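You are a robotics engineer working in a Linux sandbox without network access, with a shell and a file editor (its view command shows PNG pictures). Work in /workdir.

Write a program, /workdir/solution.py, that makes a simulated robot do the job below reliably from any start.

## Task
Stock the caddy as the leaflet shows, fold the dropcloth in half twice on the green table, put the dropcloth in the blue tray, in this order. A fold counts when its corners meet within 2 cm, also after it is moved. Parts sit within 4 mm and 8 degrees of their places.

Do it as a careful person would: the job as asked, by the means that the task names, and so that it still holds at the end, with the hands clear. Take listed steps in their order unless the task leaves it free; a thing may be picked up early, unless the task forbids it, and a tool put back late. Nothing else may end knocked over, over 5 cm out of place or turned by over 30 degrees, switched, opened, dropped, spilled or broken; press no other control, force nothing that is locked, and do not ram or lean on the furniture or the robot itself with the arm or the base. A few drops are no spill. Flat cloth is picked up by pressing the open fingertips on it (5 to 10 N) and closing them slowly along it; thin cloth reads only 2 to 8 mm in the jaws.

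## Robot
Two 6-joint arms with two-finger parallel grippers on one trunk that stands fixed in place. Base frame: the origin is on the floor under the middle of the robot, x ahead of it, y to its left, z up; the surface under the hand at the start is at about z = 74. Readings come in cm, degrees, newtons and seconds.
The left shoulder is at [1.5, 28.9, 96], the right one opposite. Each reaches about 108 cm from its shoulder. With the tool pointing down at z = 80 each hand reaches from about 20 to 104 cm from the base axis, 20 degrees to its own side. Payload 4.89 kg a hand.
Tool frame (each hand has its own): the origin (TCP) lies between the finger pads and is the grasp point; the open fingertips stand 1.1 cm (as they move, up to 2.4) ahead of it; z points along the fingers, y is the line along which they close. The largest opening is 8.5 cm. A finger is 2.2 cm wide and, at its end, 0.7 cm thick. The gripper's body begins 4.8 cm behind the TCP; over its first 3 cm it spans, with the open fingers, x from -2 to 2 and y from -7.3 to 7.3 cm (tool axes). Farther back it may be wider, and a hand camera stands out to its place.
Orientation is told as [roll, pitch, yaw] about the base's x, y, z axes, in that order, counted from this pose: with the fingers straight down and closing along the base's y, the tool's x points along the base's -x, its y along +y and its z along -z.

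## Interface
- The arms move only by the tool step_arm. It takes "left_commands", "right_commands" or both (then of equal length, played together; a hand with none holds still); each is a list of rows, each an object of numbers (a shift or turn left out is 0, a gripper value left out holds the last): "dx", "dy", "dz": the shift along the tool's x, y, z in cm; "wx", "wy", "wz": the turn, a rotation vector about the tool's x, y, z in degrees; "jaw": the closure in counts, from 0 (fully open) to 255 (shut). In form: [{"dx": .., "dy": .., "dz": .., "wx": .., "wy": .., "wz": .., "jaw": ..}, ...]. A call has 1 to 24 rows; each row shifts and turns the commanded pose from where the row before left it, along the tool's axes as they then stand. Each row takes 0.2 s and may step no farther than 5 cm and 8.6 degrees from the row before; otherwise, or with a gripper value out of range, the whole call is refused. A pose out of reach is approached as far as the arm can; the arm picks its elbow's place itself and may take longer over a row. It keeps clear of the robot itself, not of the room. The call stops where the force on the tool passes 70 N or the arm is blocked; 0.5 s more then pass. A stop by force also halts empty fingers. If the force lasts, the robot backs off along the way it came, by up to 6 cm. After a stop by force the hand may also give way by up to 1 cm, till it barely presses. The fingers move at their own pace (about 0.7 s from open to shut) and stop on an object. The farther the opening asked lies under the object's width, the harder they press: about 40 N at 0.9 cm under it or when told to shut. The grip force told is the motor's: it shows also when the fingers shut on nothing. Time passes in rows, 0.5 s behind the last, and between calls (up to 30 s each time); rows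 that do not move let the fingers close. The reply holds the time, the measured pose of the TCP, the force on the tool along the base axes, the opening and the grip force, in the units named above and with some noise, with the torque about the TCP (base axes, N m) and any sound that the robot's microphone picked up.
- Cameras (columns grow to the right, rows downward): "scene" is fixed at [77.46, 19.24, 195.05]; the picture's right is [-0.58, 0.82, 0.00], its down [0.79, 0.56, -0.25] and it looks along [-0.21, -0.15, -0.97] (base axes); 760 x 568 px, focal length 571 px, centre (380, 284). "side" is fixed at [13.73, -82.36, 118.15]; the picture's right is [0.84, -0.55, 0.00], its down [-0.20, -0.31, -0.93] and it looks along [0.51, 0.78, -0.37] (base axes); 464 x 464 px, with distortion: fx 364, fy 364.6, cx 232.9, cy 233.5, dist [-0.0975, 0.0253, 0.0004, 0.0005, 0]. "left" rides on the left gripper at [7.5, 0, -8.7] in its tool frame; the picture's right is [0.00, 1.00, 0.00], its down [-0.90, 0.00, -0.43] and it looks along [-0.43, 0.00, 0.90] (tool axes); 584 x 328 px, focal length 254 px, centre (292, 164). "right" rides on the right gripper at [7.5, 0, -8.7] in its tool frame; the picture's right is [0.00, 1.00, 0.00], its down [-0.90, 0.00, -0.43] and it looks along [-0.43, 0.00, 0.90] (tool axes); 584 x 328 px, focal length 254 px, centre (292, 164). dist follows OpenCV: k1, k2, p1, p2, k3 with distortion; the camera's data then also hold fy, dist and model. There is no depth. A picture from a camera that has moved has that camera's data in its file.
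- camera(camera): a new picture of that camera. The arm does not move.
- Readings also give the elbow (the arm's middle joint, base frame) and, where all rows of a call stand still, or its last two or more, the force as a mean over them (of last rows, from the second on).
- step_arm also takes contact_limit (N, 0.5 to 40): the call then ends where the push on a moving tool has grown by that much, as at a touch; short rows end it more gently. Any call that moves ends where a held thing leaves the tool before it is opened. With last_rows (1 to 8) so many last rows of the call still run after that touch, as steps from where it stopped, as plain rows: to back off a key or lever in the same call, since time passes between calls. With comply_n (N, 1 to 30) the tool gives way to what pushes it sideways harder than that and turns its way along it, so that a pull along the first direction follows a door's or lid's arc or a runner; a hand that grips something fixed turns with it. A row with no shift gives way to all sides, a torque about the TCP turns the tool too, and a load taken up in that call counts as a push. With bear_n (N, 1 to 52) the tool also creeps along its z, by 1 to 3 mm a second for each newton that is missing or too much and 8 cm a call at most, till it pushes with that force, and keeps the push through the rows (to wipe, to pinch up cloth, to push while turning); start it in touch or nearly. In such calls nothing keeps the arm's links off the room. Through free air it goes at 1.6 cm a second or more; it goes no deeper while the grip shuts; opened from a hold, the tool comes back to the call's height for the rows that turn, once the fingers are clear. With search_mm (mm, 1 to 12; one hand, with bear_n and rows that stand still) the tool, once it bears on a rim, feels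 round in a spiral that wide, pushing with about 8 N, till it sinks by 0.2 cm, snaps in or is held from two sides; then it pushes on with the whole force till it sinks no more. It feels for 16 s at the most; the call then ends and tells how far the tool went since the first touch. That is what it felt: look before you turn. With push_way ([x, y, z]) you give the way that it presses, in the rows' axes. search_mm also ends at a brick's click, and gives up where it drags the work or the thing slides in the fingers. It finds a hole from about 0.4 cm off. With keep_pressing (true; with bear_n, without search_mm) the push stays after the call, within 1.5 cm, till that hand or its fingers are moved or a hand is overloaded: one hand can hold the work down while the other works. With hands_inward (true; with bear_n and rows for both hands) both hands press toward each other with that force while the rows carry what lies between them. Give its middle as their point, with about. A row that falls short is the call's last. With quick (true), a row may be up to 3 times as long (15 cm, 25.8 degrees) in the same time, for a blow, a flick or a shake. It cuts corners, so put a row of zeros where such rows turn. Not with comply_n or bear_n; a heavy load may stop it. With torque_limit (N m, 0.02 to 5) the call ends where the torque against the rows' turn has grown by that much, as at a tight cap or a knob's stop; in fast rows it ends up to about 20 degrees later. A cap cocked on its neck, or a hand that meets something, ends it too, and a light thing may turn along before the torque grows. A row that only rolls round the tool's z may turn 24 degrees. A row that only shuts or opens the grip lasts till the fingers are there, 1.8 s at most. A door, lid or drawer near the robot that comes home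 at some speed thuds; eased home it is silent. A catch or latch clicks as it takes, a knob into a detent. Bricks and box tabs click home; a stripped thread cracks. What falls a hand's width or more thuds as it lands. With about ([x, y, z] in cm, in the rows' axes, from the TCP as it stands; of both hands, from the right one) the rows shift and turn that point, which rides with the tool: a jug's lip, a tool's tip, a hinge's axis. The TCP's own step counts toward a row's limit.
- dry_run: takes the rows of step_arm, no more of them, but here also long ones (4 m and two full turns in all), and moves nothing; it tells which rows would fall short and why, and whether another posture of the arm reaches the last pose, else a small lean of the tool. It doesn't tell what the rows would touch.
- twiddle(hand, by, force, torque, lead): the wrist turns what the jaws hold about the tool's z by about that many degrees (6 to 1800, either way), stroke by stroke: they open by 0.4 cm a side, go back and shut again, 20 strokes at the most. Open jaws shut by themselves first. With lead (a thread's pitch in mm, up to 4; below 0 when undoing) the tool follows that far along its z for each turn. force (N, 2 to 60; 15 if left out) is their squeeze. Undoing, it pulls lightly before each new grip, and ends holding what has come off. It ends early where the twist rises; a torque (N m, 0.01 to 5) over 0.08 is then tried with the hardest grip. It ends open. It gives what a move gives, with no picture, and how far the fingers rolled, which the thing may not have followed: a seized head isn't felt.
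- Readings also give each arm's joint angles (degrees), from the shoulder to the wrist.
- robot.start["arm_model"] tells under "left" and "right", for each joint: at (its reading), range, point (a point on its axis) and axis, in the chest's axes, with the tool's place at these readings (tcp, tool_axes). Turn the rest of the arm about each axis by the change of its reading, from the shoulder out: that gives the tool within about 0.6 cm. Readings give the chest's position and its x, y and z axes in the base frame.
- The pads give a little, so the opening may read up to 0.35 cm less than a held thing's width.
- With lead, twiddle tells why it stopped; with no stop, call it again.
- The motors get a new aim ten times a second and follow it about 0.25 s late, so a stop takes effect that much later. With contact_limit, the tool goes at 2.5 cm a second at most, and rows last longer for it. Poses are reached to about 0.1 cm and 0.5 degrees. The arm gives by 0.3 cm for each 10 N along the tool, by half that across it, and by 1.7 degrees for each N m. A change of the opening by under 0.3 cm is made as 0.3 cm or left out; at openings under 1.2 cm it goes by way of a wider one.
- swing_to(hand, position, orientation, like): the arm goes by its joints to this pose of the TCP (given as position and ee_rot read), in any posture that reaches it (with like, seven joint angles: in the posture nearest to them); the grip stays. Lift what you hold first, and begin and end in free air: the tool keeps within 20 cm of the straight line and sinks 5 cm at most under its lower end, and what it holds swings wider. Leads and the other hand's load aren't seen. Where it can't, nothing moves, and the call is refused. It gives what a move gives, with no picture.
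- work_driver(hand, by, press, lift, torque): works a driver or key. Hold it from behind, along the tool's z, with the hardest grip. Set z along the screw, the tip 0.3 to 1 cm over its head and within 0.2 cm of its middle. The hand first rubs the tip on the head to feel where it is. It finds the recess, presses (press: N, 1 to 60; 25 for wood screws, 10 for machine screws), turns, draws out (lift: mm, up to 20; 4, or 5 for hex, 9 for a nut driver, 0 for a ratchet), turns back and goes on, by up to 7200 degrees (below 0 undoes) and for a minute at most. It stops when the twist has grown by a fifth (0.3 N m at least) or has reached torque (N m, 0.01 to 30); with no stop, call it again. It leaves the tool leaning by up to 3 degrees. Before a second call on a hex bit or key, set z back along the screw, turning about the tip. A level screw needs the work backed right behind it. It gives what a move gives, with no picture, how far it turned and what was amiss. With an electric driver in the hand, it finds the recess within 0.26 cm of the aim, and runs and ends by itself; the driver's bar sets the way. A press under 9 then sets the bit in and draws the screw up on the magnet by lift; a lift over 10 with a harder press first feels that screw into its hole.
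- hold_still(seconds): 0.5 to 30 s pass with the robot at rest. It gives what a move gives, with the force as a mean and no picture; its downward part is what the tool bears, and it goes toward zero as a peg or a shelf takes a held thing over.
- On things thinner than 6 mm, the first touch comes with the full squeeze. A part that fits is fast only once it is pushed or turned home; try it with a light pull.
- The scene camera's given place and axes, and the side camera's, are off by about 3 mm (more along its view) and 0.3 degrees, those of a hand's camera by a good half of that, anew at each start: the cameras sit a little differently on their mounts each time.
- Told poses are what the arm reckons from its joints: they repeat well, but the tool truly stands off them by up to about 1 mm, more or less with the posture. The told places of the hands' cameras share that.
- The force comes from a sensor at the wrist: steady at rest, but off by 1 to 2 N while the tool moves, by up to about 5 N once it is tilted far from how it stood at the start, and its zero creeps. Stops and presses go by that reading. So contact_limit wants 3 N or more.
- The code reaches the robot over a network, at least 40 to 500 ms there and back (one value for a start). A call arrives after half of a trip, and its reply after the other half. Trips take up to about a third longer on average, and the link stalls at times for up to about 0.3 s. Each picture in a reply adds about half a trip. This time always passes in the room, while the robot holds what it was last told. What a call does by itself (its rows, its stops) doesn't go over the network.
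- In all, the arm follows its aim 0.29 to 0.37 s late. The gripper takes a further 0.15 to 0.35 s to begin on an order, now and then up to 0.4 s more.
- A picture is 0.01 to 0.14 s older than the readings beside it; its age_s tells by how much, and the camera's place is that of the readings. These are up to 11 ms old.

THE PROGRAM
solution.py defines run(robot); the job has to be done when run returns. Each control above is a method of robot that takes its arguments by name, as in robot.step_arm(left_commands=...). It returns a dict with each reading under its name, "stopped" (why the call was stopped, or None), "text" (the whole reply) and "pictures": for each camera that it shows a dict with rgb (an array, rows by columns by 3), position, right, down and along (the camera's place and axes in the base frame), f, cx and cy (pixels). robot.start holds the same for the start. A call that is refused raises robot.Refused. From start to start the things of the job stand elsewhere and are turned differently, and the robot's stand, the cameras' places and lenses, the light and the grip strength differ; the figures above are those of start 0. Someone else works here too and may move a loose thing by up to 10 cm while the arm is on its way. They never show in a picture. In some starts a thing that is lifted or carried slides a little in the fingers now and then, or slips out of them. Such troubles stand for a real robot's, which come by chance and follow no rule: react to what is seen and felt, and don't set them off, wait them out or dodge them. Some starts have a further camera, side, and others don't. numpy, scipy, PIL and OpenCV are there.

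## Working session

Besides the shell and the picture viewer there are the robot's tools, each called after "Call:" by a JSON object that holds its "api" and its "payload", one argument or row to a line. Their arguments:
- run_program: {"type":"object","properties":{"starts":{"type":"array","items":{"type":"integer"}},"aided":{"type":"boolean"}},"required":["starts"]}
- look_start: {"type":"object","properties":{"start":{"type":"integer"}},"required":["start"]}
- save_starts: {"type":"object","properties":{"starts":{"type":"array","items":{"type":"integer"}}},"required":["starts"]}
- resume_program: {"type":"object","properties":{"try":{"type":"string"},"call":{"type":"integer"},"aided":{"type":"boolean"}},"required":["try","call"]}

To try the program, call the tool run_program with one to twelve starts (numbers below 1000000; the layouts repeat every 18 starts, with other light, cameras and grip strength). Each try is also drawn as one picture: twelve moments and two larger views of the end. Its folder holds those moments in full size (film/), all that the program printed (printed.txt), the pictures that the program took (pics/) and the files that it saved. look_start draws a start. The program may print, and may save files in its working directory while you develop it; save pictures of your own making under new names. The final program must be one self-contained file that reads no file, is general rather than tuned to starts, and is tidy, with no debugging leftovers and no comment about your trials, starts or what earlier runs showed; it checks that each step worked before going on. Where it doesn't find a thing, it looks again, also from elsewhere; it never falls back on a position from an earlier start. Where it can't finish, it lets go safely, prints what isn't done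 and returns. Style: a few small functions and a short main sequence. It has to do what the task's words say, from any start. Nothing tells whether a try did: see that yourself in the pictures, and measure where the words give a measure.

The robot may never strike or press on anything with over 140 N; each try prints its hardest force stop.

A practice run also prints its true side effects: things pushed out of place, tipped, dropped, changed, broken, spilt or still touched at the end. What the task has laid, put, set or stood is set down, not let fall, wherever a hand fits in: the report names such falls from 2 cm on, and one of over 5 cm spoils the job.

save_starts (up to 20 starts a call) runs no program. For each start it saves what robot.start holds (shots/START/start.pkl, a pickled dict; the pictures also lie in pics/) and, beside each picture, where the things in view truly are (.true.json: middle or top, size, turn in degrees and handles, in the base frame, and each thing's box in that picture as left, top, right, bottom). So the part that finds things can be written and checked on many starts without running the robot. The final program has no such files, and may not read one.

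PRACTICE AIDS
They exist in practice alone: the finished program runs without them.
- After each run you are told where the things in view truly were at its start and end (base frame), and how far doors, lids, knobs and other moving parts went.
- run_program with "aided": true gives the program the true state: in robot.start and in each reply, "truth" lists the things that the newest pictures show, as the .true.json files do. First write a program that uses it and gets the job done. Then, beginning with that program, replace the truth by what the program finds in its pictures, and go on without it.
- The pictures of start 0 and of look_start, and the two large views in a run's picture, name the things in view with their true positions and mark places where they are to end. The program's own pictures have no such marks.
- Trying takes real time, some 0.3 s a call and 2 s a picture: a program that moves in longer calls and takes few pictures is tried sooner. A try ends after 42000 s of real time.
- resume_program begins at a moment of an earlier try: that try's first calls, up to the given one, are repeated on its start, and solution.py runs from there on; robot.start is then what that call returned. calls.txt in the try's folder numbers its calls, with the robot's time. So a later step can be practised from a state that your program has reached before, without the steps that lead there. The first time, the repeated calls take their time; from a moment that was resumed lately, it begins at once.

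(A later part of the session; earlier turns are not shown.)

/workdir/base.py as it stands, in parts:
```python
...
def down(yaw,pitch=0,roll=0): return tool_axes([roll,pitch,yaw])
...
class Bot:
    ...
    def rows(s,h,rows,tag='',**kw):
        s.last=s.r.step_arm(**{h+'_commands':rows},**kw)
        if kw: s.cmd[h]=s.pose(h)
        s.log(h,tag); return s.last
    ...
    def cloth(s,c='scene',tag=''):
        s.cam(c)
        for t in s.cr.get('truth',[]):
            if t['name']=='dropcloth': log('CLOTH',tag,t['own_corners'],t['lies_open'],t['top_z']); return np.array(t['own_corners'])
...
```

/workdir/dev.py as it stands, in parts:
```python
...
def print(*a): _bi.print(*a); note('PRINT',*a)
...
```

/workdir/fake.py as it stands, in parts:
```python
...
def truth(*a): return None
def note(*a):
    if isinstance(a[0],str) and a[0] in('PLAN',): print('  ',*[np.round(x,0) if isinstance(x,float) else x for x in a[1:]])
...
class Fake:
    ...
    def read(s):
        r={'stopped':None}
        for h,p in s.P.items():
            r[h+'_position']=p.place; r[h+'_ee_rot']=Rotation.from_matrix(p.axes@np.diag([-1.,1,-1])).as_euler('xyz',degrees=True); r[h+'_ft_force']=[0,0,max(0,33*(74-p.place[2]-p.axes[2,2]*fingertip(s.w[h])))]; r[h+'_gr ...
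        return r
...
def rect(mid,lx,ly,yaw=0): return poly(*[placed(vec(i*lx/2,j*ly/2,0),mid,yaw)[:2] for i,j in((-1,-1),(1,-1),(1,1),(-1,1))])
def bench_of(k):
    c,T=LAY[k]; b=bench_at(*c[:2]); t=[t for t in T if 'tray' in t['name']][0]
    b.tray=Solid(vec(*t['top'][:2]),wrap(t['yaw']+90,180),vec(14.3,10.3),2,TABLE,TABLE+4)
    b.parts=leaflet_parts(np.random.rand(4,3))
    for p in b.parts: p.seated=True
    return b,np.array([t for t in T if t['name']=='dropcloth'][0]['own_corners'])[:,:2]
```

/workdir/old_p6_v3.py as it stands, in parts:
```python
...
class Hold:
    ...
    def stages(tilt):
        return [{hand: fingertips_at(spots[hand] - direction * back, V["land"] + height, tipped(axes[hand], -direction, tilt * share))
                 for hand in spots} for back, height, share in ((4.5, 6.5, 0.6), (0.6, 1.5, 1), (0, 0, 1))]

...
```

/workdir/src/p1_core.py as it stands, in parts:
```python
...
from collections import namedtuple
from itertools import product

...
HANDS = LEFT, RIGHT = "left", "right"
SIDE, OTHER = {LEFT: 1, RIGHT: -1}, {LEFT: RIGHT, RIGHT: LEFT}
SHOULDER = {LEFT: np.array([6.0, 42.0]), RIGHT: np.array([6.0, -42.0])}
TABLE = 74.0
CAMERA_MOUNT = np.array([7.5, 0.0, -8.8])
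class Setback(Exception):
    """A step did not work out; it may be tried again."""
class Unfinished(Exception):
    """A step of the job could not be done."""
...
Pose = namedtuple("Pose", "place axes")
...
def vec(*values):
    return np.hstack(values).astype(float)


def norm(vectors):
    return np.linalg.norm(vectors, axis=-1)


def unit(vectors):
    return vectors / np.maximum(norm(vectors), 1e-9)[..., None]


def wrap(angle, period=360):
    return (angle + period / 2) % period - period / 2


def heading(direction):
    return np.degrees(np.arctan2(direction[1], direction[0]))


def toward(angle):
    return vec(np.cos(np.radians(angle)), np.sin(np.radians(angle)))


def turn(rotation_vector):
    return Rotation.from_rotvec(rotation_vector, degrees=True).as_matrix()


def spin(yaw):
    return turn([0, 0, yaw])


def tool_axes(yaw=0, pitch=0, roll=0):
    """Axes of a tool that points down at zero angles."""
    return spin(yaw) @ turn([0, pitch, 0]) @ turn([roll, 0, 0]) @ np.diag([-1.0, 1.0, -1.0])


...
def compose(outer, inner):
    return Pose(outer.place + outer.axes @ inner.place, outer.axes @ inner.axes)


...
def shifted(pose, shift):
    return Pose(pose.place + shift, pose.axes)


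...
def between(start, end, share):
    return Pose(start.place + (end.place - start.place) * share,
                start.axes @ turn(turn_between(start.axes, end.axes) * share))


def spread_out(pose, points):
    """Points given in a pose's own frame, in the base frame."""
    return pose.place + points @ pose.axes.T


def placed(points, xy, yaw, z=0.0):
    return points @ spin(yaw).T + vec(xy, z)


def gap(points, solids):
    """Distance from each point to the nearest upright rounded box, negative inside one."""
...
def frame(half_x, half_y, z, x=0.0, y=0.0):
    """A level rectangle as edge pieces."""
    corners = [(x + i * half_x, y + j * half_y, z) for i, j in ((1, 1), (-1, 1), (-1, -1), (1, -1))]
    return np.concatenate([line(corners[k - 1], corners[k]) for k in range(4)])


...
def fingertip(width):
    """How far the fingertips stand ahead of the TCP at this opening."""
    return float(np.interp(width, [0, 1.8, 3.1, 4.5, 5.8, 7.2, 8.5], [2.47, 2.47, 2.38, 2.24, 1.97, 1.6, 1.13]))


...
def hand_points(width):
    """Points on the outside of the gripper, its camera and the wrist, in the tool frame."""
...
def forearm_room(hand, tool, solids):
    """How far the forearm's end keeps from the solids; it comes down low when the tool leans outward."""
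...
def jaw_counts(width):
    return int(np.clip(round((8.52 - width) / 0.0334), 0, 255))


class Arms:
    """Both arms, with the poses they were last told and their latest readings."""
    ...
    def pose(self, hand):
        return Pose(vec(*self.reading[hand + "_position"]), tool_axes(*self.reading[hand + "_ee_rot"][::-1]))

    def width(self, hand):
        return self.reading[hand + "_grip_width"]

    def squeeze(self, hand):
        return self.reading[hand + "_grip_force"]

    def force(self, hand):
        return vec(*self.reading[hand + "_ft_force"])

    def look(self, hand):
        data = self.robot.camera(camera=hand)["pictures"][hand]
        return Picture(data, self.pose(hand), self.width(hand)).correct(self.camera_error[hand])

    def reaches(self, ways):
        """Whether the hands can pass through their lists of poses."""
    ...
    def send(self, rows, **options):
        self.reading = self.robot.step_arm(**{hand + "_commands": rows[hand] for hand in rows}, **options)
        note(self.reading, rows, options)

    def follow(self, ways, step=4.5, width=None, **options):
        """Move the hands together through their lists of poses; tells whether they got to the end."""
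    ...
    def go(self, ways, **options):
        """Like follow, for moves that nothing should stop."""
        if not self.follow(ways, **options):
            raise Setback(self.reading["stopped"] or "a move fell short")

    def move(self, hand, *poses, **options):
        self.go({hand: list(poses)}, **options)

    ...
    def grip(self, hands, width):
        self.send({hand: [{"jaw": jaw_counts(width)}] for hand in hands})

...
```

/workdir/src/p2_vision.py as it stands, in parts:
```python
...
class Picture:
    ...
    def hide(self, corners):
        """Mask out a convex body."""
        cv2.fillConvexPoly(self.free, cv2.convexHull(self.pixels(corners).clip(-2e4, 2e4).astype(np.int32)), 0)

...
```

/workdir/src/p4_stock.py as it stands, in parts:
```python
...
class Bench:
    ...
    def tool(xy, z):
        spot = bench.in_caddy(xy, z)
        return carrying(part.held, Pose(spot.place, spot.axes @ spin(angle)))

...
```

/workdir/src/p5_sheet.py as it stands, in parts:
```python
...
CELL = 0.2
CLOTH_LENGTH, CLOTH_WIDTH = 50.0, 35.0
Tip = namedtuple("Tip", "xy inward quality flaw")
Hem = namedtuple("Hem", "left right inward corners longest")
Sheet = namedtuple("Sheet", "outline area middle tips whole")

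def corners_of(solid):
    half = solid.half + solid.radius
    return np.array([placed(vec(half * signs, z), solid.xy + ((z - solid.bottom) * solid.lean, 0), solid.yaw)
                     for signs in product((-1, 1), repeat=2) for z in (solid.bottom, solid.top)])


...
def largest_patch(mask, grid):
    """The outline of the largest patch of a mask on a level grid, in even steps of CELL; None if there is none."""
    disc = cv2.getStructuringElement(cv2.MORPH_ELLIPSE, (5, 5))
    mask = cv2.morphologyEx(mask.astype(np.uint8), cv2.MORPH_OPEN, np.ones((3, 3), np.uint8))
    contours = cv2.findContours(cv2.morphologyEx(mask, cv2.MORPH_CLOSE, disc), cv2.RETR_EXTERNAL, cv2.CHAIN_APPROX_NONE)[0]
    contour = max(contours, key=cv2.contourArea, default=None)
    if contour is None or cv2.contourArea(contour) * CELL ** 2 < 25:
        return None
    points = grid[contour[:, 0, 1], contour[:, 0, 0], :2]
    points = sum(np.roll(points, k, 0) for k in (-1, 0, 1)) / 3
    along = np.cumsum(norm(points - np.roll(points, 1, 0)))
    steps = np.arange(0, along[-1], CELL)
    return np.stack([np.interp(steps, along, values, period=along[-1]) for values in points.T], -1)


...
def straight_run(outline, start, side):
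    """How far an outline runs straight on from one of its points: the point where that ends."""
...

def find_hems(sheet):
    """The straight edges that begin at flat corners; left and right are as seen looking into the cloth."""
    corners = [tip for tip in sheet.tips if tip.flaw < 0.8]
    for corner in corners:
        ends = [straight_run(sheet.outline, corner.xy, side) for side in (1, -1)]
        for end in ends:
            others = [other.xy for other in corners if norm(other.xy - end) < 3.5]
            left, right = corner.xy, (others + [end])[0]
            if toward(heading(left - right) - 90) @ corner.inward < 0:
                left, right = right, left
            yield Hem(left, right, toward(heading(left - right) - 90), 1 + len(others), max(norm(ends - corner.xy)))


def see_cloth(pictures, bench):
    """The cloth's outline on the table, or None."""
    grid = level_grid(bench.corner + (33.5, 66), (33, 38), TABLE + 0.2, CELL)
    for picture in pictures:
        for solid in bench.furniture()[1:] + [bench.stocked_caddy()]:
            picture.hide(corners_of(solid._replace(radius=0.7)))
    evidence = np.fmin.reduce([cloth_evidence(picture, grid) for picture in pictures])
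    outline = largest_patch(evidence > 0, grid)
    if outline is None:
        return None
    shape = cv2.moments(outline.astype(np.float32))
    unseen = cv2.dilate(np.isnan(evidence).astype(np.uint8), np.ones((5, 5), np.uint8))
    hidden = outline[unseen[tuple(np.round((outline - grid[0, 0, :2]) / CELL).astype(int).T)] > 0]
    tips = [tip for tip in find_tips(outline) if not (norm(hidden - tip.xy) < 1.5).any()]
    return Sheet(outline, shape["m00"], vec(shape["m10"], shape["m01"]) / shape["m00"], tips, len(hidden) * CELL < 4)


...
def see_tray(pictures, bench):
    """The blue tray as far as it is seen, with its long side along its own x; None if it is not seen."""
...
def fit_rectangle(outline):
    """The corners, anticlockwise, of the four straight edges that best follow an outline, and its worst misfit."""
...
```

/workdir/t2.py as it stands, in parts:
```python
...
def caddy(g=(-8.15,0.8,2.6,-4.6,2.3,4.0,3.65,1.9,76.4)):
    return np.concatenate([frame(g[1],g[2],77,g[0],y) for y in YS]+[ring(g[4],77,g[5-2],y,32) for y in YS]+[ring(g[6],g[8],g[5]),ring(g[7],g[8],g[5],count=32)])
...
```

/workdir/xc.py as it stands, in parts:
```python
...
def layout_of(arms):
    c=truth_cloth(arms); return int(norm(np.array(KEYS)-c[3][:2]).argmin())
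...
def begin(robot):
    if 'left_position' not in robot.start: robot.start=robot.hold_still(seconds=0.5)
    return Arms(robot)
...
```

View /workdir/v/a.png

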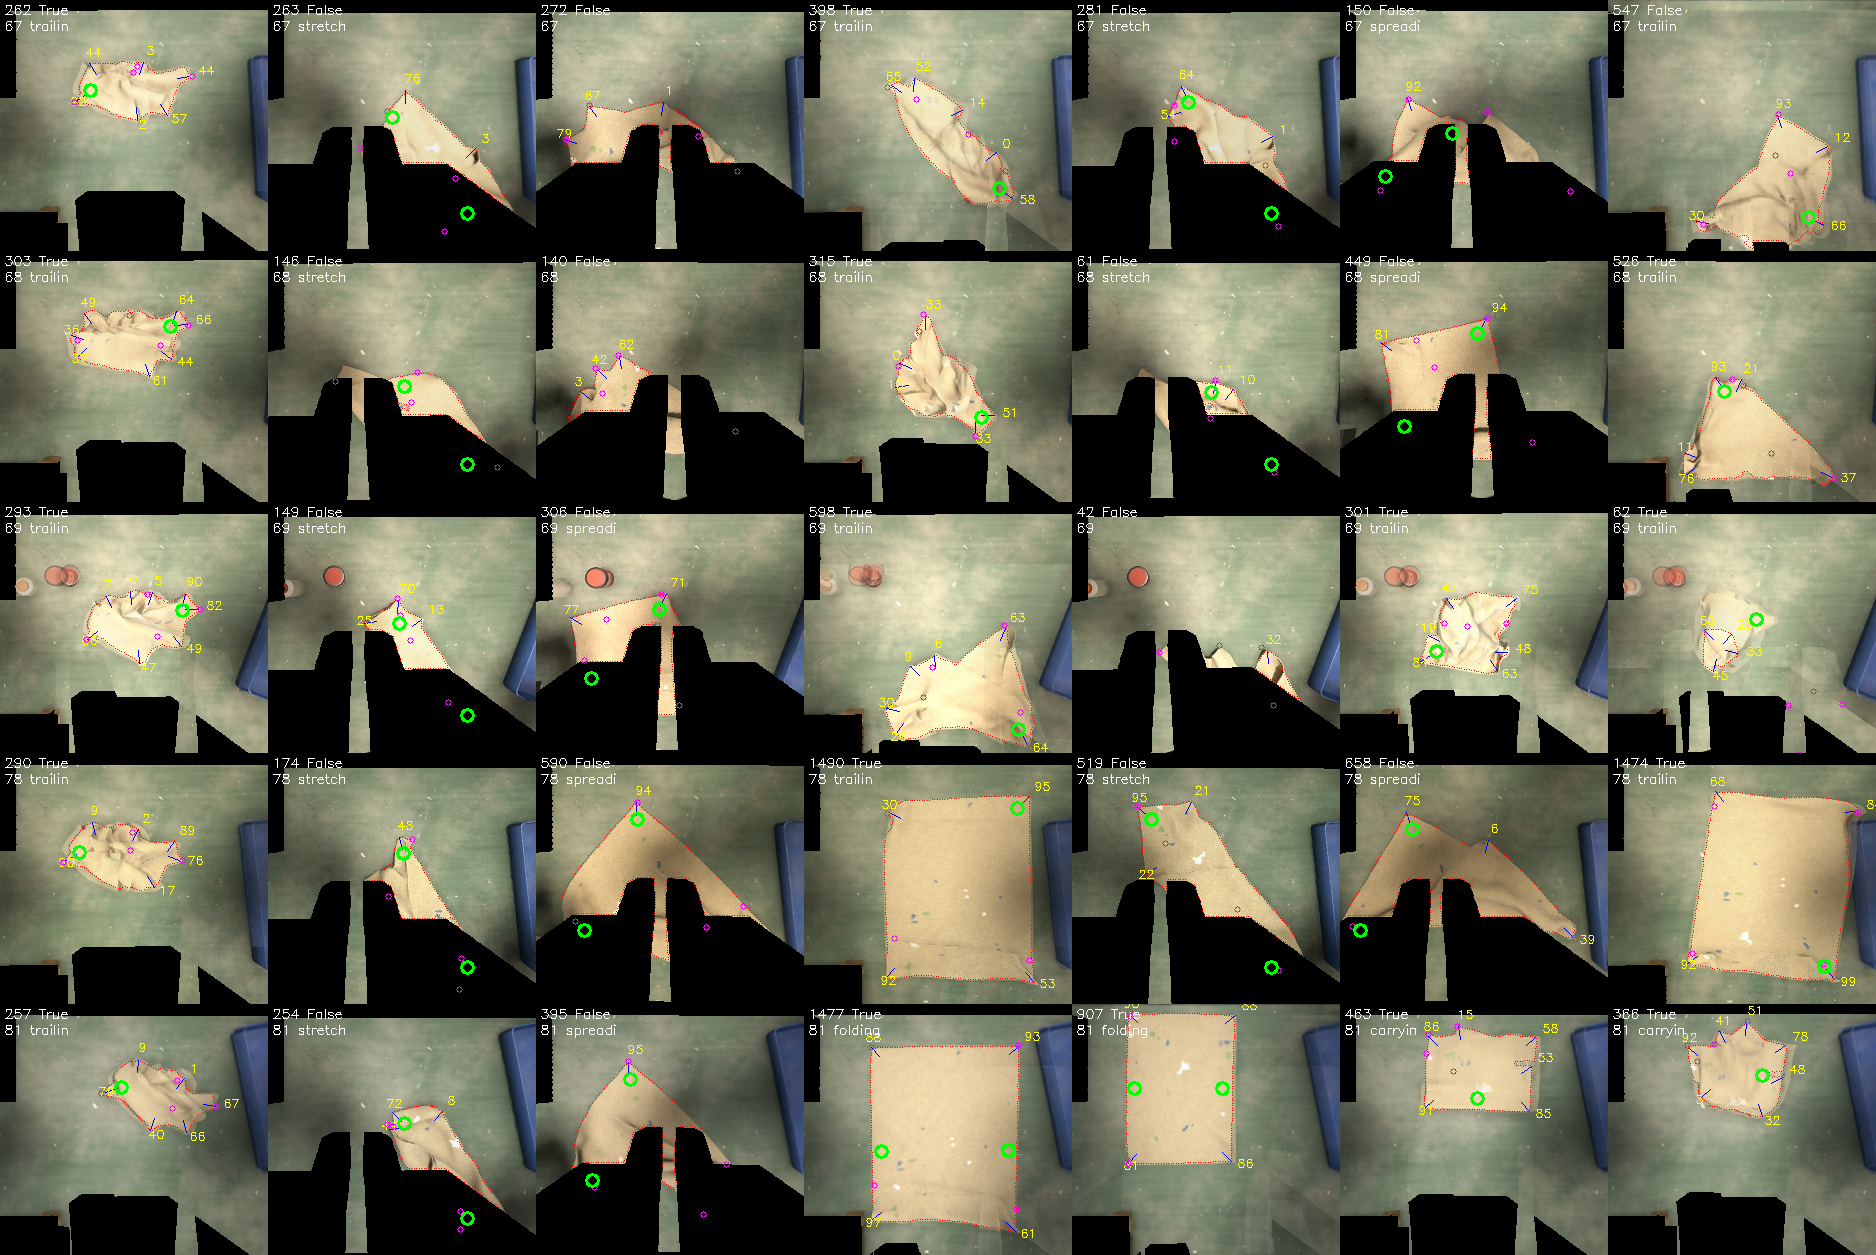

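```bash
cd /workdir; python3 - <<'E'
s=open('src/p5_sheet.py').read()
a=s.index('    disc = cv2.getStructuringElement'); b=s.index('    points = grid[contour')
s=s[:a]+'''    def border(image):
        return max(cv2.findContours(image, cv2.RETR_EXTERNAL, cv2.CHAIN_APPROX_NONE)[0], key=cv2.contourArea, default=None)

    contour = border(cv2.morphologyEx(mask.astype(np.uint8), cv2.MORPH_OPEN, np.ones((3, 3), np.uint8)))
    if contour is None or cv2.contourArea(contour) * CELL ** 2 < 25:
        return None
    patch = cv2.fillPoly(np.zeros(mask.shape, np.uint8), [contour], 1)
    contour = border(cv2.morphologyEx(patch, cv2.MORPH_CLOSE, cv2.getStructuringElement(cv2.MORPH_ELLIPSE, (15, 15))))
'''+s[b:]
a=s.index('def find_hems'); b=s.index('def see_cloth')
s=s[:a]+'''def find_hem(sheet):
    """The left and right corner of a short edge that lies flat and single on the robot's side of the cloth, or None."""
    for left, right in product([tip.xy for tip in sheet.tips if tip.flaw < 0.9], repeat=2):
        inward = toward(heading(left - right) - 90)
        if abs(norm(left - right) - CLOTH_WIDTH) < 1.6 and inward[0] > 0.8 and norm(straight_run(sheet.outline, left, 1) - right) < 3.5:
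            runs = [(straight_run(sheet.outline, corner, side) - corner) @ inward for corner, side in ((left, -1), (right, 1))]
            note("hem", left, right, runs)
            if min(runs) > 8 and (max(runs) > 29 or sheet.area > 1100):
                return np.array([left, right])
    return None


'''+s[b:]
s=s.replace('Hem = namedtuple("Hem", "left right inward corners longest")\n','')
open('src/p5_sheet.py','w').write(s)
E
cat > src/p6_cloth.py <<'E'


# ---------------------------------------------------------------- holding the cloth

OPENING = 5.5
Pinch = namedtuple("Pinch", "xy inward axes opening")
Plan = namedtuple("Plan", "hold lifting laying later edge direction", defaults=[[], None, None])
V = dict(force=8, force2=8, force3=10, w1=5.0, w2=5.0, w3=5.0, depth=3.6, inset=1.8, tilt=0, land=1.2, wr=4.5, sweep=7, rise=1, short=5.5)


class Missed(Setback):
    """A pinch has caught no cloth."""


def lane(bench):
    """The y of the middle of the free table between the caddy and the tray."""
    return min((bench.caddy[1] + 13.6 + corners_of(bench.tray)[:, 1].min()) / 2, bench.caddy[1] + 41)


def obstacles(bench):
    """The things on the table; of the tray, its four walls."""
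    half = bench.tray.half + bench.tray.radius
    walls = [bench.tray._replace(xy=placed(vec(side * (half - 0.3) * axis, 0), bench.tray.xy, bench.tray.yaw)[:2],
                                 half=(half - 0.3) * axis[::-1], radius=0.3) for axis in np.eye(2) for side in (-1, 1)]
    return bench.solids()[1:] + walls


def has_room(arms, bench, ways):
    """Whether the hands keep clear of the table, of the things on it and of each other on their ways."""
    outside, solids = hand_points(5), obstacles(bench)
    tools = {hand: [between(*pair, share) for pair in zip([arms.aim[hand]] + way, way) for share in (0.25, 0.5, 0.75, 1)]
             for hand, way in ways.items()}
    hands = np.array([[spread_out(tool, outside) for tool in way] for way in tools.values()])
    return (hands[..., outside[:, 2] < -2, 2].min() > TABLE + 0.5 and gap(hands, solids).min() > 0.5
            and all(forearm_room(hand, tool, solids) > 0.5 for hand in tools for tool in tools[hand][3::4])
            and (len(hands) == 1 or norm(hands[0][:, ::2, None] - hands[1][:, None, ::2]).min() > 4))


def possible(arms, bench, ways):
    return has_room(arms, bench, ways) and arms.reaches(ways)


def lies_clear(bench, end, direction, length, width):
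    """Whether cloth of this size that reaches back from a place would lie on the free table."""
    border = placed(frame(length / 2, width / 2, TABLE + 1, -length / 2)[:, 0], end, heading(direction))
    return gap(border, obstacles(bench)).min() > 0.8 and border[:, 0].min() > bench.corner[0] + 1


def look_down(arms, targets, height):
    """Pictures of the table around a target for each hand."""
    ways = {}
    for hand, xy in targets.items():
        rise(arms, hand)
        for pitch, lower in ((15, 0), (5, 0), (-5, 0), (-15, 0), (-25, 0), (-35, 0), (28, 0), (15, 10)):
            axes = tool_axes(0, pitch)
            eye = vec(xy - (height * np.tan(np.radians(13 - pitch)), 0), TABLE + height - lower)
            if arms.reaches({hand: [Pose(eye - axes @ CAMERA_MOUNT, axes)]}):
                ways[hand] = [Pose(eye - axes @ CAMERA_MOUNT, axes)]
                break
    if ways:
        arms.go(ways, width=1.5)
    return [arms.look(hand) for hand in targets]


def park(arms, bench, hand):
    """Take a hand out of the other one's way."""
    rise(arms, hand)
    arms.move(hand, Pose(vec(42, lane(bench) + SIDE[hand] * 50, 112), tool_axes()))


def find_tray(arms, bench):
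    pictures, tray = [], None
    for shift in ((0, 0), (-10, 0), (14, 0), (0, 12), (0, -12)):
        pictures += look_down(arms, {LEFT: (tray.xy if tray else bench.corner + (28, 100)) + shift}, 45)
        tray = see_tray(pictures, bench)
        if tray and np.abs(tray.half - (14.9, 10.9)).max() < 0.6:
            bench.tray = tray._replace(half=tray.half - 0.6)
            note("tray", tray)
            return
    raise Unfinished("the blue tray was not found")


def look_at_cloth(arms, bench):
    """The cloth's outline, from as many views as it takes to see all of it."""
    pictures, sheet = [], None
    centre = vec(bench.caddy[0] + 8, lane(bench))
    for shift in ((0, 0), (12, 0), (-11, 0), (0, 14), (0, -14)):
        pictures += look_down(arms, {hand: centre + shift + (0, SIDE[hand] * 15) for hand in HANDS}, 50)
        sheet = see_cloth(pictures, bench)
        if sheet and sheet.whole:
            break
    if sheet is None:
        raise Unfinished("the cloth is not on the table")
    note("sheet", sheet.area, sheet.whole, [(tip.xy, tip.flaw) for tip in sheet.tips if tip.flaw < 1.2], truth(arms, "seen") is None)
    return sheet


def look_past(arms, bench, holder):
    """The cloth that trails behind the hand that holds it, as seen by the other hand."""
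    hand, pictures = OTHER[holder], []
    for back in (23, 42):
        target = vec(max(fingertips_of(arms, holder)[0][0] - back, 30), lane(bench) + SIDE[hand] * 5)
        pictures += look_down(arms, {hand: target}, 54)
        pictures[-1].hide(spread_out(arms.aim[holder], hand_points(1)))
    sheet = see_cloth(pictures, bench)
    if sheet is None:
        raise Setback("the cloth does not lie where it was drawn")
    note("sheet", sheet.area, sheet.whole, [(tip.xy, tip.flaw) for tip in sheet.tips if tip.flaw < 1.2], truth(arms, "seen") is None)
    return sheet


def fingertips_of(arms, hand):
    """The place of a hand's shut fingertips, and their height over the table."""
    point = spread_out(arms.aim[hand], vec(0, 0, fingertip(0)))
    return point[:2], point[2] - TABLE


def fingertips_at(xy, height, axes, opening=0.0):
    """The tool pose with the fingertips' lowest edge at this height over the table."""
    return Pose(vec(xy, TABLE + height + 1.1 * abs(axes[2, 0])) - axes[:, 2] * fingertip(opening), axes)


def tipped(axes, swing):
    """Tool axes with the fingers swung toward a level direction, by as many degrees as that is long."""
    return turn([swing[1], -swing[0], 0]) @ axes


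def reaching(hand, xy, height, axes):
    """Like fingertips_at, but with the fingers swung outward or inward as far as the arm needs to get there."""
    out = xy - SHOULDER[hand]
    for lean in range(0, 50, 3):
        cos, sin = toward(lean)
        if np.hypot(norm(out) - 26.7 * sin - 10 * cos, TABLE + height - 96 + 26.7 * cos - 10 * sin) < 80:
            break
    return fingertips_at(xy, height, tipped(axes, unit(out) * (lean - 2.3 * max(0, 30 - norm(out)))))


def pinch_at(xy, inward, near, opening=OPENING):
    """A pinch that closes along a direction; of its two possible yaws it has the one nearer to near."""
    return Pinch(xy, inward, tool_axes(near + wrap(heading(inward) - 90 - near, 180)), opening)


def pinch_tip(tip, near):
    return pinch_at(tip.xy + tip.inward * (1.4 + OPENING / 2), tip.inward, near)


def kept(arms, hand, yaw):
    """The hold that a hand has already, as a pinch."""
    return Pinch(fingertips_of(arms, hand)[0], vec(0, 0), tool_axes(yaw), 0)


def approach(pinch):
    low = fingertips_at(pinch.xy, 0, pinch.axes, pinch.opening)
    return [shifted(low, (0, 0, height)) for height in (13, 3, 1.5, 0)]


def retreat(hand, tool):
    """The way out of the cloth that a hand has laid down."""
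    out = shifted(tool, (0, 0, 1.2) - 3.5 * tool.axes[:, 2])
    x, y, z = spread_out(out, vec(0, 0, fingertip(0)))
    return [out, reaching(hand, vec(x, y), z - TABLE + 12, tool_axes(heading(tool.axes[:, 1]) - 90))]


def holds_cloth(arms, hand):
    return 0.08 < arms.width(hand) < 2.5 and arms.squeeze(hand) > 2


def in_turn(stages):
    return {hand: [stage[hand] for stage in stages] for hand in stages[0]}


class Hold:
    """Pinches of one or both hands that carry the cloth as one, and the swing that they are to give it."""

    def __init__(self, pinches, swing, rise=0, stretch=0):
        self.pinches, self.swing = pinches, swing
        ends = [pinch.xy for pinch in pinches.values()]
        self.middle, self.span = np.mean(ends, axis=0), np.hypot(norm(ends[0] - ends[-1]), rise) + stretch
        self.sides = {hand: unit(end - self.middle) / 2 for hand, end in zip(pinches, ends)}

    def at(self, xy, height, share=1, tilt=(0, 0)):
        """The hands' poses with the middle between their fingertips at a place, after a share of the swing."""
        swing = spin(self.swing * share)
        return {hand: reaching(hand, xy + swing[:2, :2] @ self.sides[hand] * self.span, height, tipped(swing @ pinch.axes, tilt))
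                for hand, pinch in self.pinches.items()}

    def lifting(self, xy, height):
        """Stages that lift the cloth and swing it to hang at a place."""
        return [self.at(self.middle + (xy - self.middle) * share, height * rise, share)
                for share, rise in ((0, 0.5), (0.3, 0.9), (0.65, 1), (1, 1))]

    def ways(self, arms, stages):
        """The hands' ways down to their pinches and on through the stages."""
        return {hand: (approach(pinch)[::3] if pinch.opening else [arms.aim[hand]] * 2) + [stage[hand] for stage in stages]
                + retreat(hand, stages[-1][hand]) for hand, pinch in self.pinches.items()}


def nudge(arms, rows):
    """Play rows as they are, and keep the aims up to date."""
    arms.send(rows)
    for hand in rows:
        shift = vec(0, 0, sum(row.get("dz", 0) for row in rows[hand]))
        arms.aim[hand] = arms.pose(hand) if arms.reading["stopped"] else compose(arms.aim[hand], Pose(shift, np.eye(3)))


def closing_rows(opening):
    """Rows that shut the fingers slowly with their tips kept on the table."""
    widths = [*np.arange(opening, 1.3, -0.45), 0]
    shifts = [{"dz": fingertip(before) - fingertip(after)} for before, after in zip(widths, widths[1:])]
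    return [shift | {"jaw": jaw_counts(width)} for shift, width in zip([{}] + shifts + [{}] * 2, widths[1:] + [0] * 3)]


def take_hold(arms, pinches, force):
    """Press the open fingertips on the cloth and gather it between them."""
    opening = next(iter(pinches.values())).opening
    ways = {hand: approach(pinch) for hand, pinch in pinches.items()}
    arms.go({hand: way[:3] for hand, way in ways.items()}, step=(4.5, 3.5, 1.6), width=opening)
    if V.get("pics"): [arms.look(hand) for hand in pinches]
    idle = {hand: arms.force(hand)[2] for hand in pinches}
    arms.follow({hand: way[3:] for hand, way in ways.items()}, step=0.35, contact_limit=force + 4)
    for _ in range(6):
        lack = {hand: force + idle[hand] - arms.force(hand)[2] for hand in pinches}
        if max(map(abs, lack.values())) < 2.5:
            break
        nudge(arms, {hand: [{"dz": 0.03 * lack[hand]}, {}, {}] for hand in pinches})
    for _ in range(3):
        nudge(arms, {hand: closing_rows(opening) for hand in pinches})
        opening = min(map(arms.width, pinches))
        if not arms.reading["stopped"]:
            break
    arms.follow({hand: [shifted(arms.aim[hand], (0, 0, 2.5))] for hand in pinches}, step=1)
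    note("PINCH", [(hand[0], pinch.xy, pinch.inward, arms.width(hand), arms.squeeze(hand)) for hand, pinch in pinches.items()])
    if V.get("pics"): [arms.look(hand) for hand in pinches]; truth(arms, "pinched")
    if not all(holds_cloth(arms, hand) for hand in pinches):
        raise Missed("the fingers did not get hold of the cloth")


def let_go_of_cloth(arms, hands):
    note("RELEASE", [(hand[0], *fingertips_of(arms, hand), arms.width(hand)) for hand in hands])
    arms.grip(hands, 3.2)
    arms.go({hand: retreat(hand, arms.aim[hand]) for hand in hands}, step=(1.5, 4), width=4.5)


def draw(arms, stages, step):
    """Move the hands that hold the cloth through stages."""
    arms.go(in_turn(stages), step=step)
    if not all(holds_cloth(arms, hand) for hand in stages[0]):
        raise Setback("the cloth has slipped out of the fingers")


def handle(arms, bench, plans, force=8):
    """Pinch the cloth, lift it and lay it by the first plan that has room and is in reach; returns that plan."""
    plan = next((plan for plan in plans if possible(arms, bench, plan.hold.ways(arms, plan.lifting + plan.laying + plan.later))), None)
    if plan is None:
        raise Setback("there is no room to handle the cloth")
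    note("PLAN", plans.__name__, [pinch.xy for pinch in plan.hold.pinches.values()], plan.hold.swing, plan.hold.span, plan[4:], [pose.place for pose in plan.lifting[-1].values()], [pose.place for pose in plan.laying[-1].values()])
    take_hold(arms, {hand: pinch for hand, pinch in plan.hold.pinches.items() if pinch.opening}, force)
    draw(arms, plan.lifting, 3.8)
    [arms.look(hand) for hand in list(plan.hold.pinches)[:2 if V.get("pics") else 1]]; truth(arms, "hung")
    draw(arms, plan.laying, 3)
    return plan


def put_down(arms, bench):
    """After a setback: lay whatever the hands still hold of the cloth on the free table."""
    hands = [hand for hand in HANDS if holds_cloth(arms, hand)]
    for hand in set(HANDS) - set(hands):
        arms.grip([hand], 3.2)
        park(arms, bench, hand)
    if hands:
        hold = Hold({hand: kept(arms, hand, heading(arms.aim[hand].axes[:, 1]) - 90) for hand in hands}, 0)
        height = max(22, *(fingertips_of(arms, hand)[1] for hand in hands))
        middle = vec(bench.caddy[0] + 10, lane(bench))
        arms.go(in_turn([hold.at(hold.middle, height), hold.at(middle - (8, 0), height), hold.at(middle + (10, 0), 6)]), step=3)
        let_go_of_cloth(arms, hands)


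# ---------------------------------------------------------------- opening the cloth

def reachable(arms, bench, hand, pinch):
    return possible(arms, bench, {hand: approach(pinch)[::3]})


def trailing_plans(arms, bench, sheet, hand):
    """Ways for one hand to hang the cloth from a tip and draw it over the table, so that its lowest corner trails."""
    side = SIDE[hand]
    for tip in sorted(sheet.tips, key=lambda tip: -tip.quality - side * tip.xy[1] / 50):
        pinch = pinch_tip(tip, -30 * side)
        for inset in (0, 5, 10) if reachable(arms, bench, hand, pinch) else ():
            start = vec(bench.caddy[0] - 9 + inset, lane(bench) - side * (13 - inset))
            end = bench.caddy[:2] + ((40 - inset, 58) if hand == LEFT else (30, 26))
            hold = Hold({hand: pinch}, wrap(heading(end - start) - heading(pinch.axes[:, 1]), 180))
            laying = [hold.at(end + (start - end) * share, height) for share, height in ((0.8, 48), (0.15, 20), (0, 15))]
            yield Plan(hold, hold.lifting(start, 58), laying)


def draughts(bench, span):
    """Starts, ends and hanging lengths for laying cloth from two hands this far apart, the longest draws first."""
    cx, cy, _ = bench.caddy
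    if span > 36:
        for near, far, side in product((-18, -12, -6, 0), (30, 26), (0, 3)):
            yield vec(max(cx + near, 25), lane(bench) + side), vec(cx + far, lane(bench) + side), 37
        return
    for far, facing, side in product(np.arange(max(cx + 40, 79), cx + 25, -3), (0, 7, 14), range(36, 54, 3)):
        end, direction = vec(far, cy + side), toward(facing)
        if lies_clear(bench, end - 3 * direction, direction, min(45, far - cx + 5), CLOTH_WIDTH):
            yield end - direction * min(55, far - 26), end, 46


def spreading_plans(arms, bench, sheet, holder, on_corner):
    """Ways for the free hand to take a trailing corner, and for both hands to lay the cloth so that the others trail.

    The best corner is the other end of the holder's short edge; failing that, the farthest one.
    """
    hand, (xy, height) = OTHER[holder], fingertips_of(arms, holder)

    def worth(tip):
        distance = norm(tip.xy - xy)
        return distance - 5 * min(tip.flaw, 2) + 40 * (on_corner and 24 < distance < 35 and tip.flaw < 1.2)

    for tip in sorted((tip for tip in sheet.tips if norm(tip.xy - xy) > 21), key=worth, reverse=True):
        across = heading(SIDE[holder] * (xy - tip.xy - 4 * tip.inward))
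        pinch = pinch_tip(tip, wrap(across - 90) / 2)
        if reachable(arms, bench, hand, pinch):
            for start, end, hang in islice(draughts(bench, np.hypot(norm(xy - pinch.xy), height)), 16):
                swing = wrap(heading(end - start) + 90 - across)
                hold = Hold({holder: kept(arms, holder, -swing / 2), hand: pinch}, swing, height, 1)
                laying = [hold.at(start + (end - start) * share, 5 + rest * (hang - 5)) for share, rest in ((0.25, 0.85), (0.93, 0.06), (1, 0))]
                yield Plan(hold, hold.lifting(start, hang + 4), laying)


def open_out(arms, bench, sheet):
    """Pass the cloth from corner to corner between the hands till a short edge lies flat."""
    holder = RIGHT if norm(sheet.middle - SHOULDER[LEFT]) > 88 else LEFT
    park(arms, bench, OTHER[holder])
    handle(arms, bench, trailing_plans(arms, bench, sheet, holder))
    passes = 0
    for _ in range(8):
        sheet = look_past(arms, bench, holder)
        if find_hem(sheet) is not None:
            break
        try:
            handle(arms, bench, spreading_plans(arms, bench, sheet, holder, passes > 0))
            holder, passes = OTHER[holder], passes + 1
        except Missed as setback:
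            print(f"opening the cloth: {setback}")
        let_go_of_cloth(arms, [OTHER[holder]])
    let_go_of_cloth(arms, [holder])


# ---------------------------------------------------------------- folding the cloth

def edge_hold(corners, inward, yaws, swing, opening):
    """A hold on the left and the right corner of an edge."""
    along = unit(corners[0] - corners[1])
    return Hold({hand: pinch_at(corner + inward * V["depth"] - SIDE[hand] * V["inset"] * along, inward, yaw, opening)
                 for hand, corner, yaw in zip(HANDS, corners, yaws)}, swing)


def landing(hold, edge, direction, floor):
    """Stages that bring the held edge down, moving in a direction, so that it will fall open onto a place."""
    return [hold.at(edge - direction * (V["short"] + back), floor + V["land"] + height, 1, -direction * V["tilt"] * share)
            for back, height, share in ((3, 2.2, 0.8), (0, 0, 1))]


def stroking(tool, direction):
    """The way out of the cloth that strokes the pinched flap open."""
    return [shifted(tool, vec(direction * V["sweep"], height)) for height in (V["rise"], 12)]


def set_down(arms, stages, direction):
    draw(arms, stages, (2, 1))
    hands = list(stages[0])
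    note("RELEASE", [(hand[0], *fingertips_of(arms, hand), arms.width(hand)) for hand in hands])
    [arms.look(hand) for hand in hands]; truth(arms, "held")
    arms.grip(hands, V["wr"])
    arms.look(hands[0]); truth(arms, "opened")
    arms.follow({hand: stroking(arms.aim[hand], direction) for hand in hands}, step=(1.2, 3))
    [arms.look(hand) for hand in hands]; truth(arms, "stroked")


def folding_plan(hold, lifting, laying, edge, direction, half, floor):
    """A plan that carries the held edge over the crease and stops where the hands' cameras see the other edge."""
    over = [hold.at(edge - direction * (half + ahead), half - lower) for ahead, lower in ((1, 6.5), (-5, 9))]
    later = landing(hold, edge, direction, floor)
    later.append({hand: stroking(tool, direction)[0] for hand, tool in later[-1].items()})
    return Plan(hold, lifting, laying + over, later, edge, direction)


def corners_below(arms, bench, plan):
    """The corners that the held ones are to meet, seen by the hands' cameras; None where one does not lie flat."""
    swing, corners = spin(plan.hold.swing)[:2, :2], []
    for hand in HANDS:
        guess = plan.edge + swing @ plan.hold.sides[hand] * (plan.hold.span + 2 * V["inset"])
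        sheet = see_cloth([arms.look(hand)], bench)
        tips = [tip for tip in (sheet.tips if sheet else []) if tip.flaw < 1 and norm(tip.xy - guess) < 7]
        note("below", hand, guess, [(tip.xy, tip.flaw) for tip in (sheet.tips if sheet else []) if norm(tip.xy - guess) < 9])
        corners += [tip.xy for tip in tips[:1]]
    truth(arms, "below")
    if len(corners) == 2 and abs(norm(corners[0] - corners[1]) - plan.hold.span - 2 * V["inset"]) < 1.6:
        return np.array(corners)
    return None


def finish_fold(arms, plan, corners, floor):
    """Lay the held corners on the ones below."""
    edge, direction = plan.edge, plan.direction
    if corners is not None:
        swing = wrap(heading(corners[0] - corners[1]) - 90 - heading(direction), 180)
        plan.hold.swing += swing
        edge, direction = corners.mean(0), toward(heading(direction) + swing)
    note("LAND", edge, direction, plan.hold.span + 2 * V["inset"])
    set_down(arms, landing(plan.hold, edge, direction, floor), direction)
    return direction


def first_fold_plans(bench, hem):
    """Ways to hang the cloth from its hem, lay its lower half across the table and bring the hem back over it."""
    inward, half = toward(heading(hem[0] - hem[1]) - 90), CLOTH_LENGTH / 2
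    x = np.clip(52, bench.caddy[0] + 7, bench.caddy[0] + 13)
    for shift, side, facing in product((0, -3, 3), (38, 36, 40), (90, -90)):
        direction, hold = toward(facing), edge_hold(hem, inward, (-facing, -facing), facing - heading(inward), V["w1"])
        edge = vec(x + shift, bench.caddy[1] + side) + direction * half / 2
        if lies_clear(bench, edge + 3 * direction, direction, half + 6, CLOTH_WIDTH + 1):
            yield folding_plan(hold, hold.lifting(edge + 5 * direction, 2 * half - 3), [hold.at(edge - 7 * direction, 2 * half - 13.5)],
                               edge, direction, half, 0)


def fold_lengthwise(arms, bench, hem):
    """Make the first fold; returns the direction in which its open edge lies."""
    plan = handle(arms, bench, first_fold_plans(bench, hem), V["force"])
    for _ in range(3):
        corners = corners_below(arms, bench, plan)
        if corners is not None:
            return finish_fold(arms, plan, corners, 0)
        draw(arms, plan.laying[:1] + plan.lifting[-1:] + plan.laying, 3)
    raise Setback("the lower corners do not lie flat")


def sides_of(sheet):
    """The corners of a folded cloth: near left and near right, far left and far right."""
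    corners, misfit = fit_rectangle(sheet.outline)
    note("rectangle", corners, norm(corners - np.roll(corners, 1, 0)), misfit)
    pairs = corners[np.argsort(corners[:, 0])].reshape(2, 2, 2)
    return np.array([pair[np.argsort(-pair[:, 1])] for pair in pairs])


def second_fold_plans(sheet):
    """Ways to lift one end of the doubled cloth over to the other."""
    sides, half = sides_of(sheet), CLOTH_WIDTH / 2
    for held, other in (sides[::-1], sides):
        direction = unit(other.mean(0) - held.mean(0))
        hold, edge = edge_hold(held, direction, (-90, 90), 0, V["w2"]), other.mean(0) - direction * V["w2"] / 2
        yield folding_plan(hold, [hold.at(edge - direction * (half + 6), half - 9.5)], [], edge, direction, half, 0.4)


def fold_across(arms, bench, sheet):
    """Make the second fold; returns the direction in which its open edge lies."""
    plan = handle(arms, bench, second_fold_plans(sheet), V["force2"])
    return finish_fold(arms, plan, corners_below(arms, bench, plan), 0.4)
E
sed -i 's/^from itertools import product/from itertools import islice, product/' src/p1_core.py
cat > x2.py <<'E'
import traceback
BUDGET=82*60
def late(extra=0): return _tm.time()-_T0>BUDGET+extra
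def guarded(name,f,*a):
    try:
        r=f(*a); return True if r is None else r
    except Setback as e: note('SETBACK',name,e); _bi.print(name[:5],'!',str(e)[:24],end='; ')
    except Exception as e:
        note('EXC',name,traceback.format_exc()); _bi.print('EXC',name,str(e)[:70])
def score(arms,tag):
    c=truth(arms,tag)
    if c is None: return 99,99,None
    D=norm(c[:,None]-c); A=D.max(); np.fill_diagonal(D,99); note('SCORE',tag,'pairs',D.min(1),'all',A); _bi.print(tag,np.round(D.min(1).max(),1) if tag=='F1' else np.round(A,1),end='; ')
    return D.min(1).max(),A,c[:,:2].mean(0)
def carrying_plans(bench,sheet,stack,kind,into):
    C=fit_rectangle(sheet.outline)[0]; C=np.roll(C,-norm(C-stack).argmin(),0); S,O=C[0],C[2]; Pp,Q=sorted((C[1],C[3]),key=lambda p:-norm(p-S)); mid=C.mean(0)
    grab={'S':S,'short':(S+Q)/2,'long':(S+Pp)/2,'two':(S+Pp)/2,'back':(O+Q)/2,'crease':(O+Pp)/2}[kind]
    inward,L=unit(mid-grab),2*norm(mid-grab); hang=L-6
    target=bench.tray.yaw if into else 90
    centre=bench.tray.xy if into else vec(np.clip(50,bench.caddy[0]+7,bench.caddy[0]+12),lane(bench)+1)
    base=wrap(target-2*heading(inward)+heading(Pp-S),180)
    for flip,near in product((0,180),(-45,45,135,-135)):
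        swing=wrap(base+flip)
        if kind in('two','back'):
            if flip or near!=-45: continue
            hold=edge_hold(np.array(sorted((S,Pp) if kind=='two' else (O,Q),key=lambda p:-p[1])),inward,(-90,90),swing,V['w3'])
        else: hold=Hold({LEFT:pinch_at(grab+inward*(V['depth']+0.3*(kind=='S')),inward,near,V['w3'])},swing)
        d=toward(heading(inward)+swing); edge=centre+d*L/2; floor=0.4+0.5*into
        later=landing(hold,edge,d,floor); later.append({h:stroking(t,d)[0] for h,t in later[-1].items()})
        yield Plan(hold,hold.lifting(edge-d*(L+2-2*into),hang+4+6*into),[hold.at(edge-d*(L+1-2*into),hang+2+into),hold.at(edge-d*(L-7),hang-4+into)],later,edge,d)
def carry(arms,bench,sheet,stack,kind,into):
    if kind not in('two','back'): park(arms,bench,RIGHT)
    plan=handle(arms,bench,carrying_plans(bench,sheet,stack,kind,into),V['force3'])
    note('LAND',plan.edge,plan.direction,0)
    set_down(arms,plan.later[:2],plan.direction)
def run(robot):
    arms=begin(robot); k=layout_of(arms); i=[1,2,3,4,5,6,7,8,11,13,15,17,0,9,10,12,14,16].index(k)
    arms.move(LEFT, Pose(vec(45, 45, 108), tool_axes()))
    bench=guarded('study',study_bench,arms)
    if bench is None: return
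    guarded('stock',stock_caddy,arms,bench); note('STOCKED',[p.seated for p in bench.parts])
    if not guarded('tray',find_tray,arms,bench): return
    cloth_trials(arms,bench,i)
def cloth_trials(arms,bench,i):
    fails=0
    while not late() and fails<6:
        V.update([dict(tilt=0,land=1.2,wr=4.5,sweep=7,rise=1),dict(tilt=0,land=1.2,wr=6.5,sweep=2,rise=6),dict(tilt=35,land=1.8,wr=3.5,sweep=5,rise=4)][i%3])
        w=(5.0,4.6,5.4,5.0)[i%4]; V.update(w1=w,w2=w,w3=w,depth=3.6,inset=(1.5,2.1)[i//6%2],pics=0); note('V',i,V)
        sheet=guarded('look',look_at_cloth,arms,bench)
        if sheet is None: return
        hem=find_hem(sheet)
        if hem is None:
            if late(-10*60): return
            if not guarded('open',open_out,arms,bench,sheet): fails+=1; guarded('put',put_down,arms,bench)
            continue
        V['pics']=1; i+=1
        if guarded('fold1',fold_lengthwise,arms,bench,hem) is None: fails+=1; guarded('put',put_down,arms,bench); continue
        sheet=guarded('look',look_at_cloth,arms,bench)
        if score(arms,'F1')[0]>7 or late(5*60): continue
        if guarded('fold2',fold_across,arms,bench,sheet) is None: fails+=1; guarded('put',put_down,arms,bench); continue
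        sheet=guarded('look',look_at_cloth,arms,bench); _,spread,stack=score(arms,'F2')
        kinds=[['S','short','two'],['two','S','long'],['short','back','S'],['back','long','short']][i%4]
        for kind in kinds:
            if spread>6 or late(10*60): break
            note('VARIANT',kind)
            if not guarded('carry',carry,arms,bench,sheet,stack,kind,False): guarded('put',put_down,arms,bench)
            sheet=guarded('look',look_at_cloth,arms,bench); _,spread,stack=score(arms,kind)
E
cat > t31.py <<'E'
exec(open('fake.py').read())
import traceback,time as _tm,builtins as _bi
_T0=_tm.time(); exec(open('x2.py').read())
VERB='v' in sys.argv
def attempt(name,f,*a):
    R.fails.clear(); n=R.rows; t=time.process_time(); R.cpu=0
    try: r=f(*a); print(name,'ok',len(R.fails),'time',round((R.rows-n)*0.2),'cpu',round(time.process_time()-t-R.cpu,1)); return r
    except Setback as e: print(name,'FAILED',e,len(R.fails),R.fails[:3]); raise
def timed(f):
    def g(s,**k):
        t=time.process_time(); r=f(s,**k); s.cpu=getattr(s,'cpu',0)+time.process_time()-t; return r
    return g
Fake.dry_run=timed(Fake.dry_run); Fake.step_arm=timed(Fake.step_arm)
def past(h):
    for back in (23,42): look_down(arms,{OTHER[h]:vec(max(fingertips_of(arms,h)[0][0]-back,30),lane(b)+SIDE[OTHER[h]]*5)},54)
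def both(): look_down(arms,{h:vec(b.caddy[0]+8,lane(b)+SIDE[h]*15) for h in HANDS},50)
def step(name,h,rel,inw):
    past(h); hx=fingertips_of(arms,h)[0]
    p=attempt(name,handle,arms,b,spreading_plans(arms,b,Sheet(None,0,0,[Tip(hx+rel,toward(inw),1,0.3)],True),h,True)); let_go_of_cloth(arms,[h]); return p
for k in [int(a) for a in sys.argv[1:] if a.isdigit()]:
  try:
    b,c=bench_of(k); R=Fake(); arms=Arms(R); print('LAYOUT',k,b.caddy[:2],'lane',lane(b)-b.caddy[1]); both()
    sh=Sheet(None,0,0,[Tip(c[i],unit(c.mean(0)-c[i]),1,0.3) for i in(3,1)],True)
    park(arms,b,RIGHT); attempt('trail',handle,arms,b,trailing_plans(arms,b,sh,LEFT))
    step('stretch',LEFT,(-36,-29),40)
    if 'long' in sys.argv: step('long',RIGHT,(-28,33),-30); p=step('flat',LEFT,(-29,4),-45); h=RIGHT
    else: p=step('flat',RIGHT,(-26,17),10); h=LEFT
    ends=[fingertips_of(arms,x)[0] for x in HANDS]; d=toward(heading(ends[0]-ends[1])-90); end=np.mean(ends,0)
    past(h); let_go_of_cloth(arms,[h]); both()
    hem=find_hem(rect(end-d*21,46,35,heading(d))); print(hem.round(),b.corner)
    plan=attempt('fold1',handle,arms,b,first_fold_plans(b,hem)); assert corners_below(arms,b,plan) is None; d1=attempt('finish',finish_fold,arms,plan,None,0); both()
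    m=plan.edge-d1*12.5; d2=attempt('fold2',fold_across,arms,b,rect(m,35,25)); m=m+d2*6.3
    for kind,into in (('S',0),('short',0),('long',0),('two',0),('back',0),('S',1),('short',1)):
        both()
        try: attempt(kind+str(into),carry,arms,b,rect(m,17.5,25),m+d1*12+d2*8,kind,into)
        except Setback: pass
  except Setback: pass
E
timeout 500 python3 t31.py 2 12 2>&1 | cut -c1-260
```

```text
LAYOUT 2 [ 34. -23.] lane 39.033426214062466
   trailing_plans [array([45.18, 29.92])] -32.0 0.0 (None, None) [array([ 25.  ,   3.03, 134.47])] [array([74.  , 35.  , 91.47])]
Traceback (most recent call last):
  File "/workdir/t31.py", line 24, in <module>
    park(arms,b,RIGHT); attempt('trail',handle,arms,b,trailing_plans(arms,b,sh,LEFT))
                        ~~~~~~~^^^^^^^^^^^^^^^^^^^^^^^^^^^^^^^^^^^^^^^^^^^^^^^^^^^^^^
  File "/workdir/t31.py", line 7, in attempt
    try: r=f(*a); print(name,'ok',len(R.fails),'time',round((R.rows-n)*0.2),'cpu',round(time.process_time()-t-R.cpu,1)); return r
           ~^^^^
  File "/workdir/src/p6_cloth.py", line 258, in handle
    draw(arms, plan.lifting, 3.8)
    ~~~~^^^^^^^^^^^^^^^^^^^^^^^^^
  File "<string>", line 10, in draw
AttributeError: 'Arms' object has no attribute 'rgb'
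```

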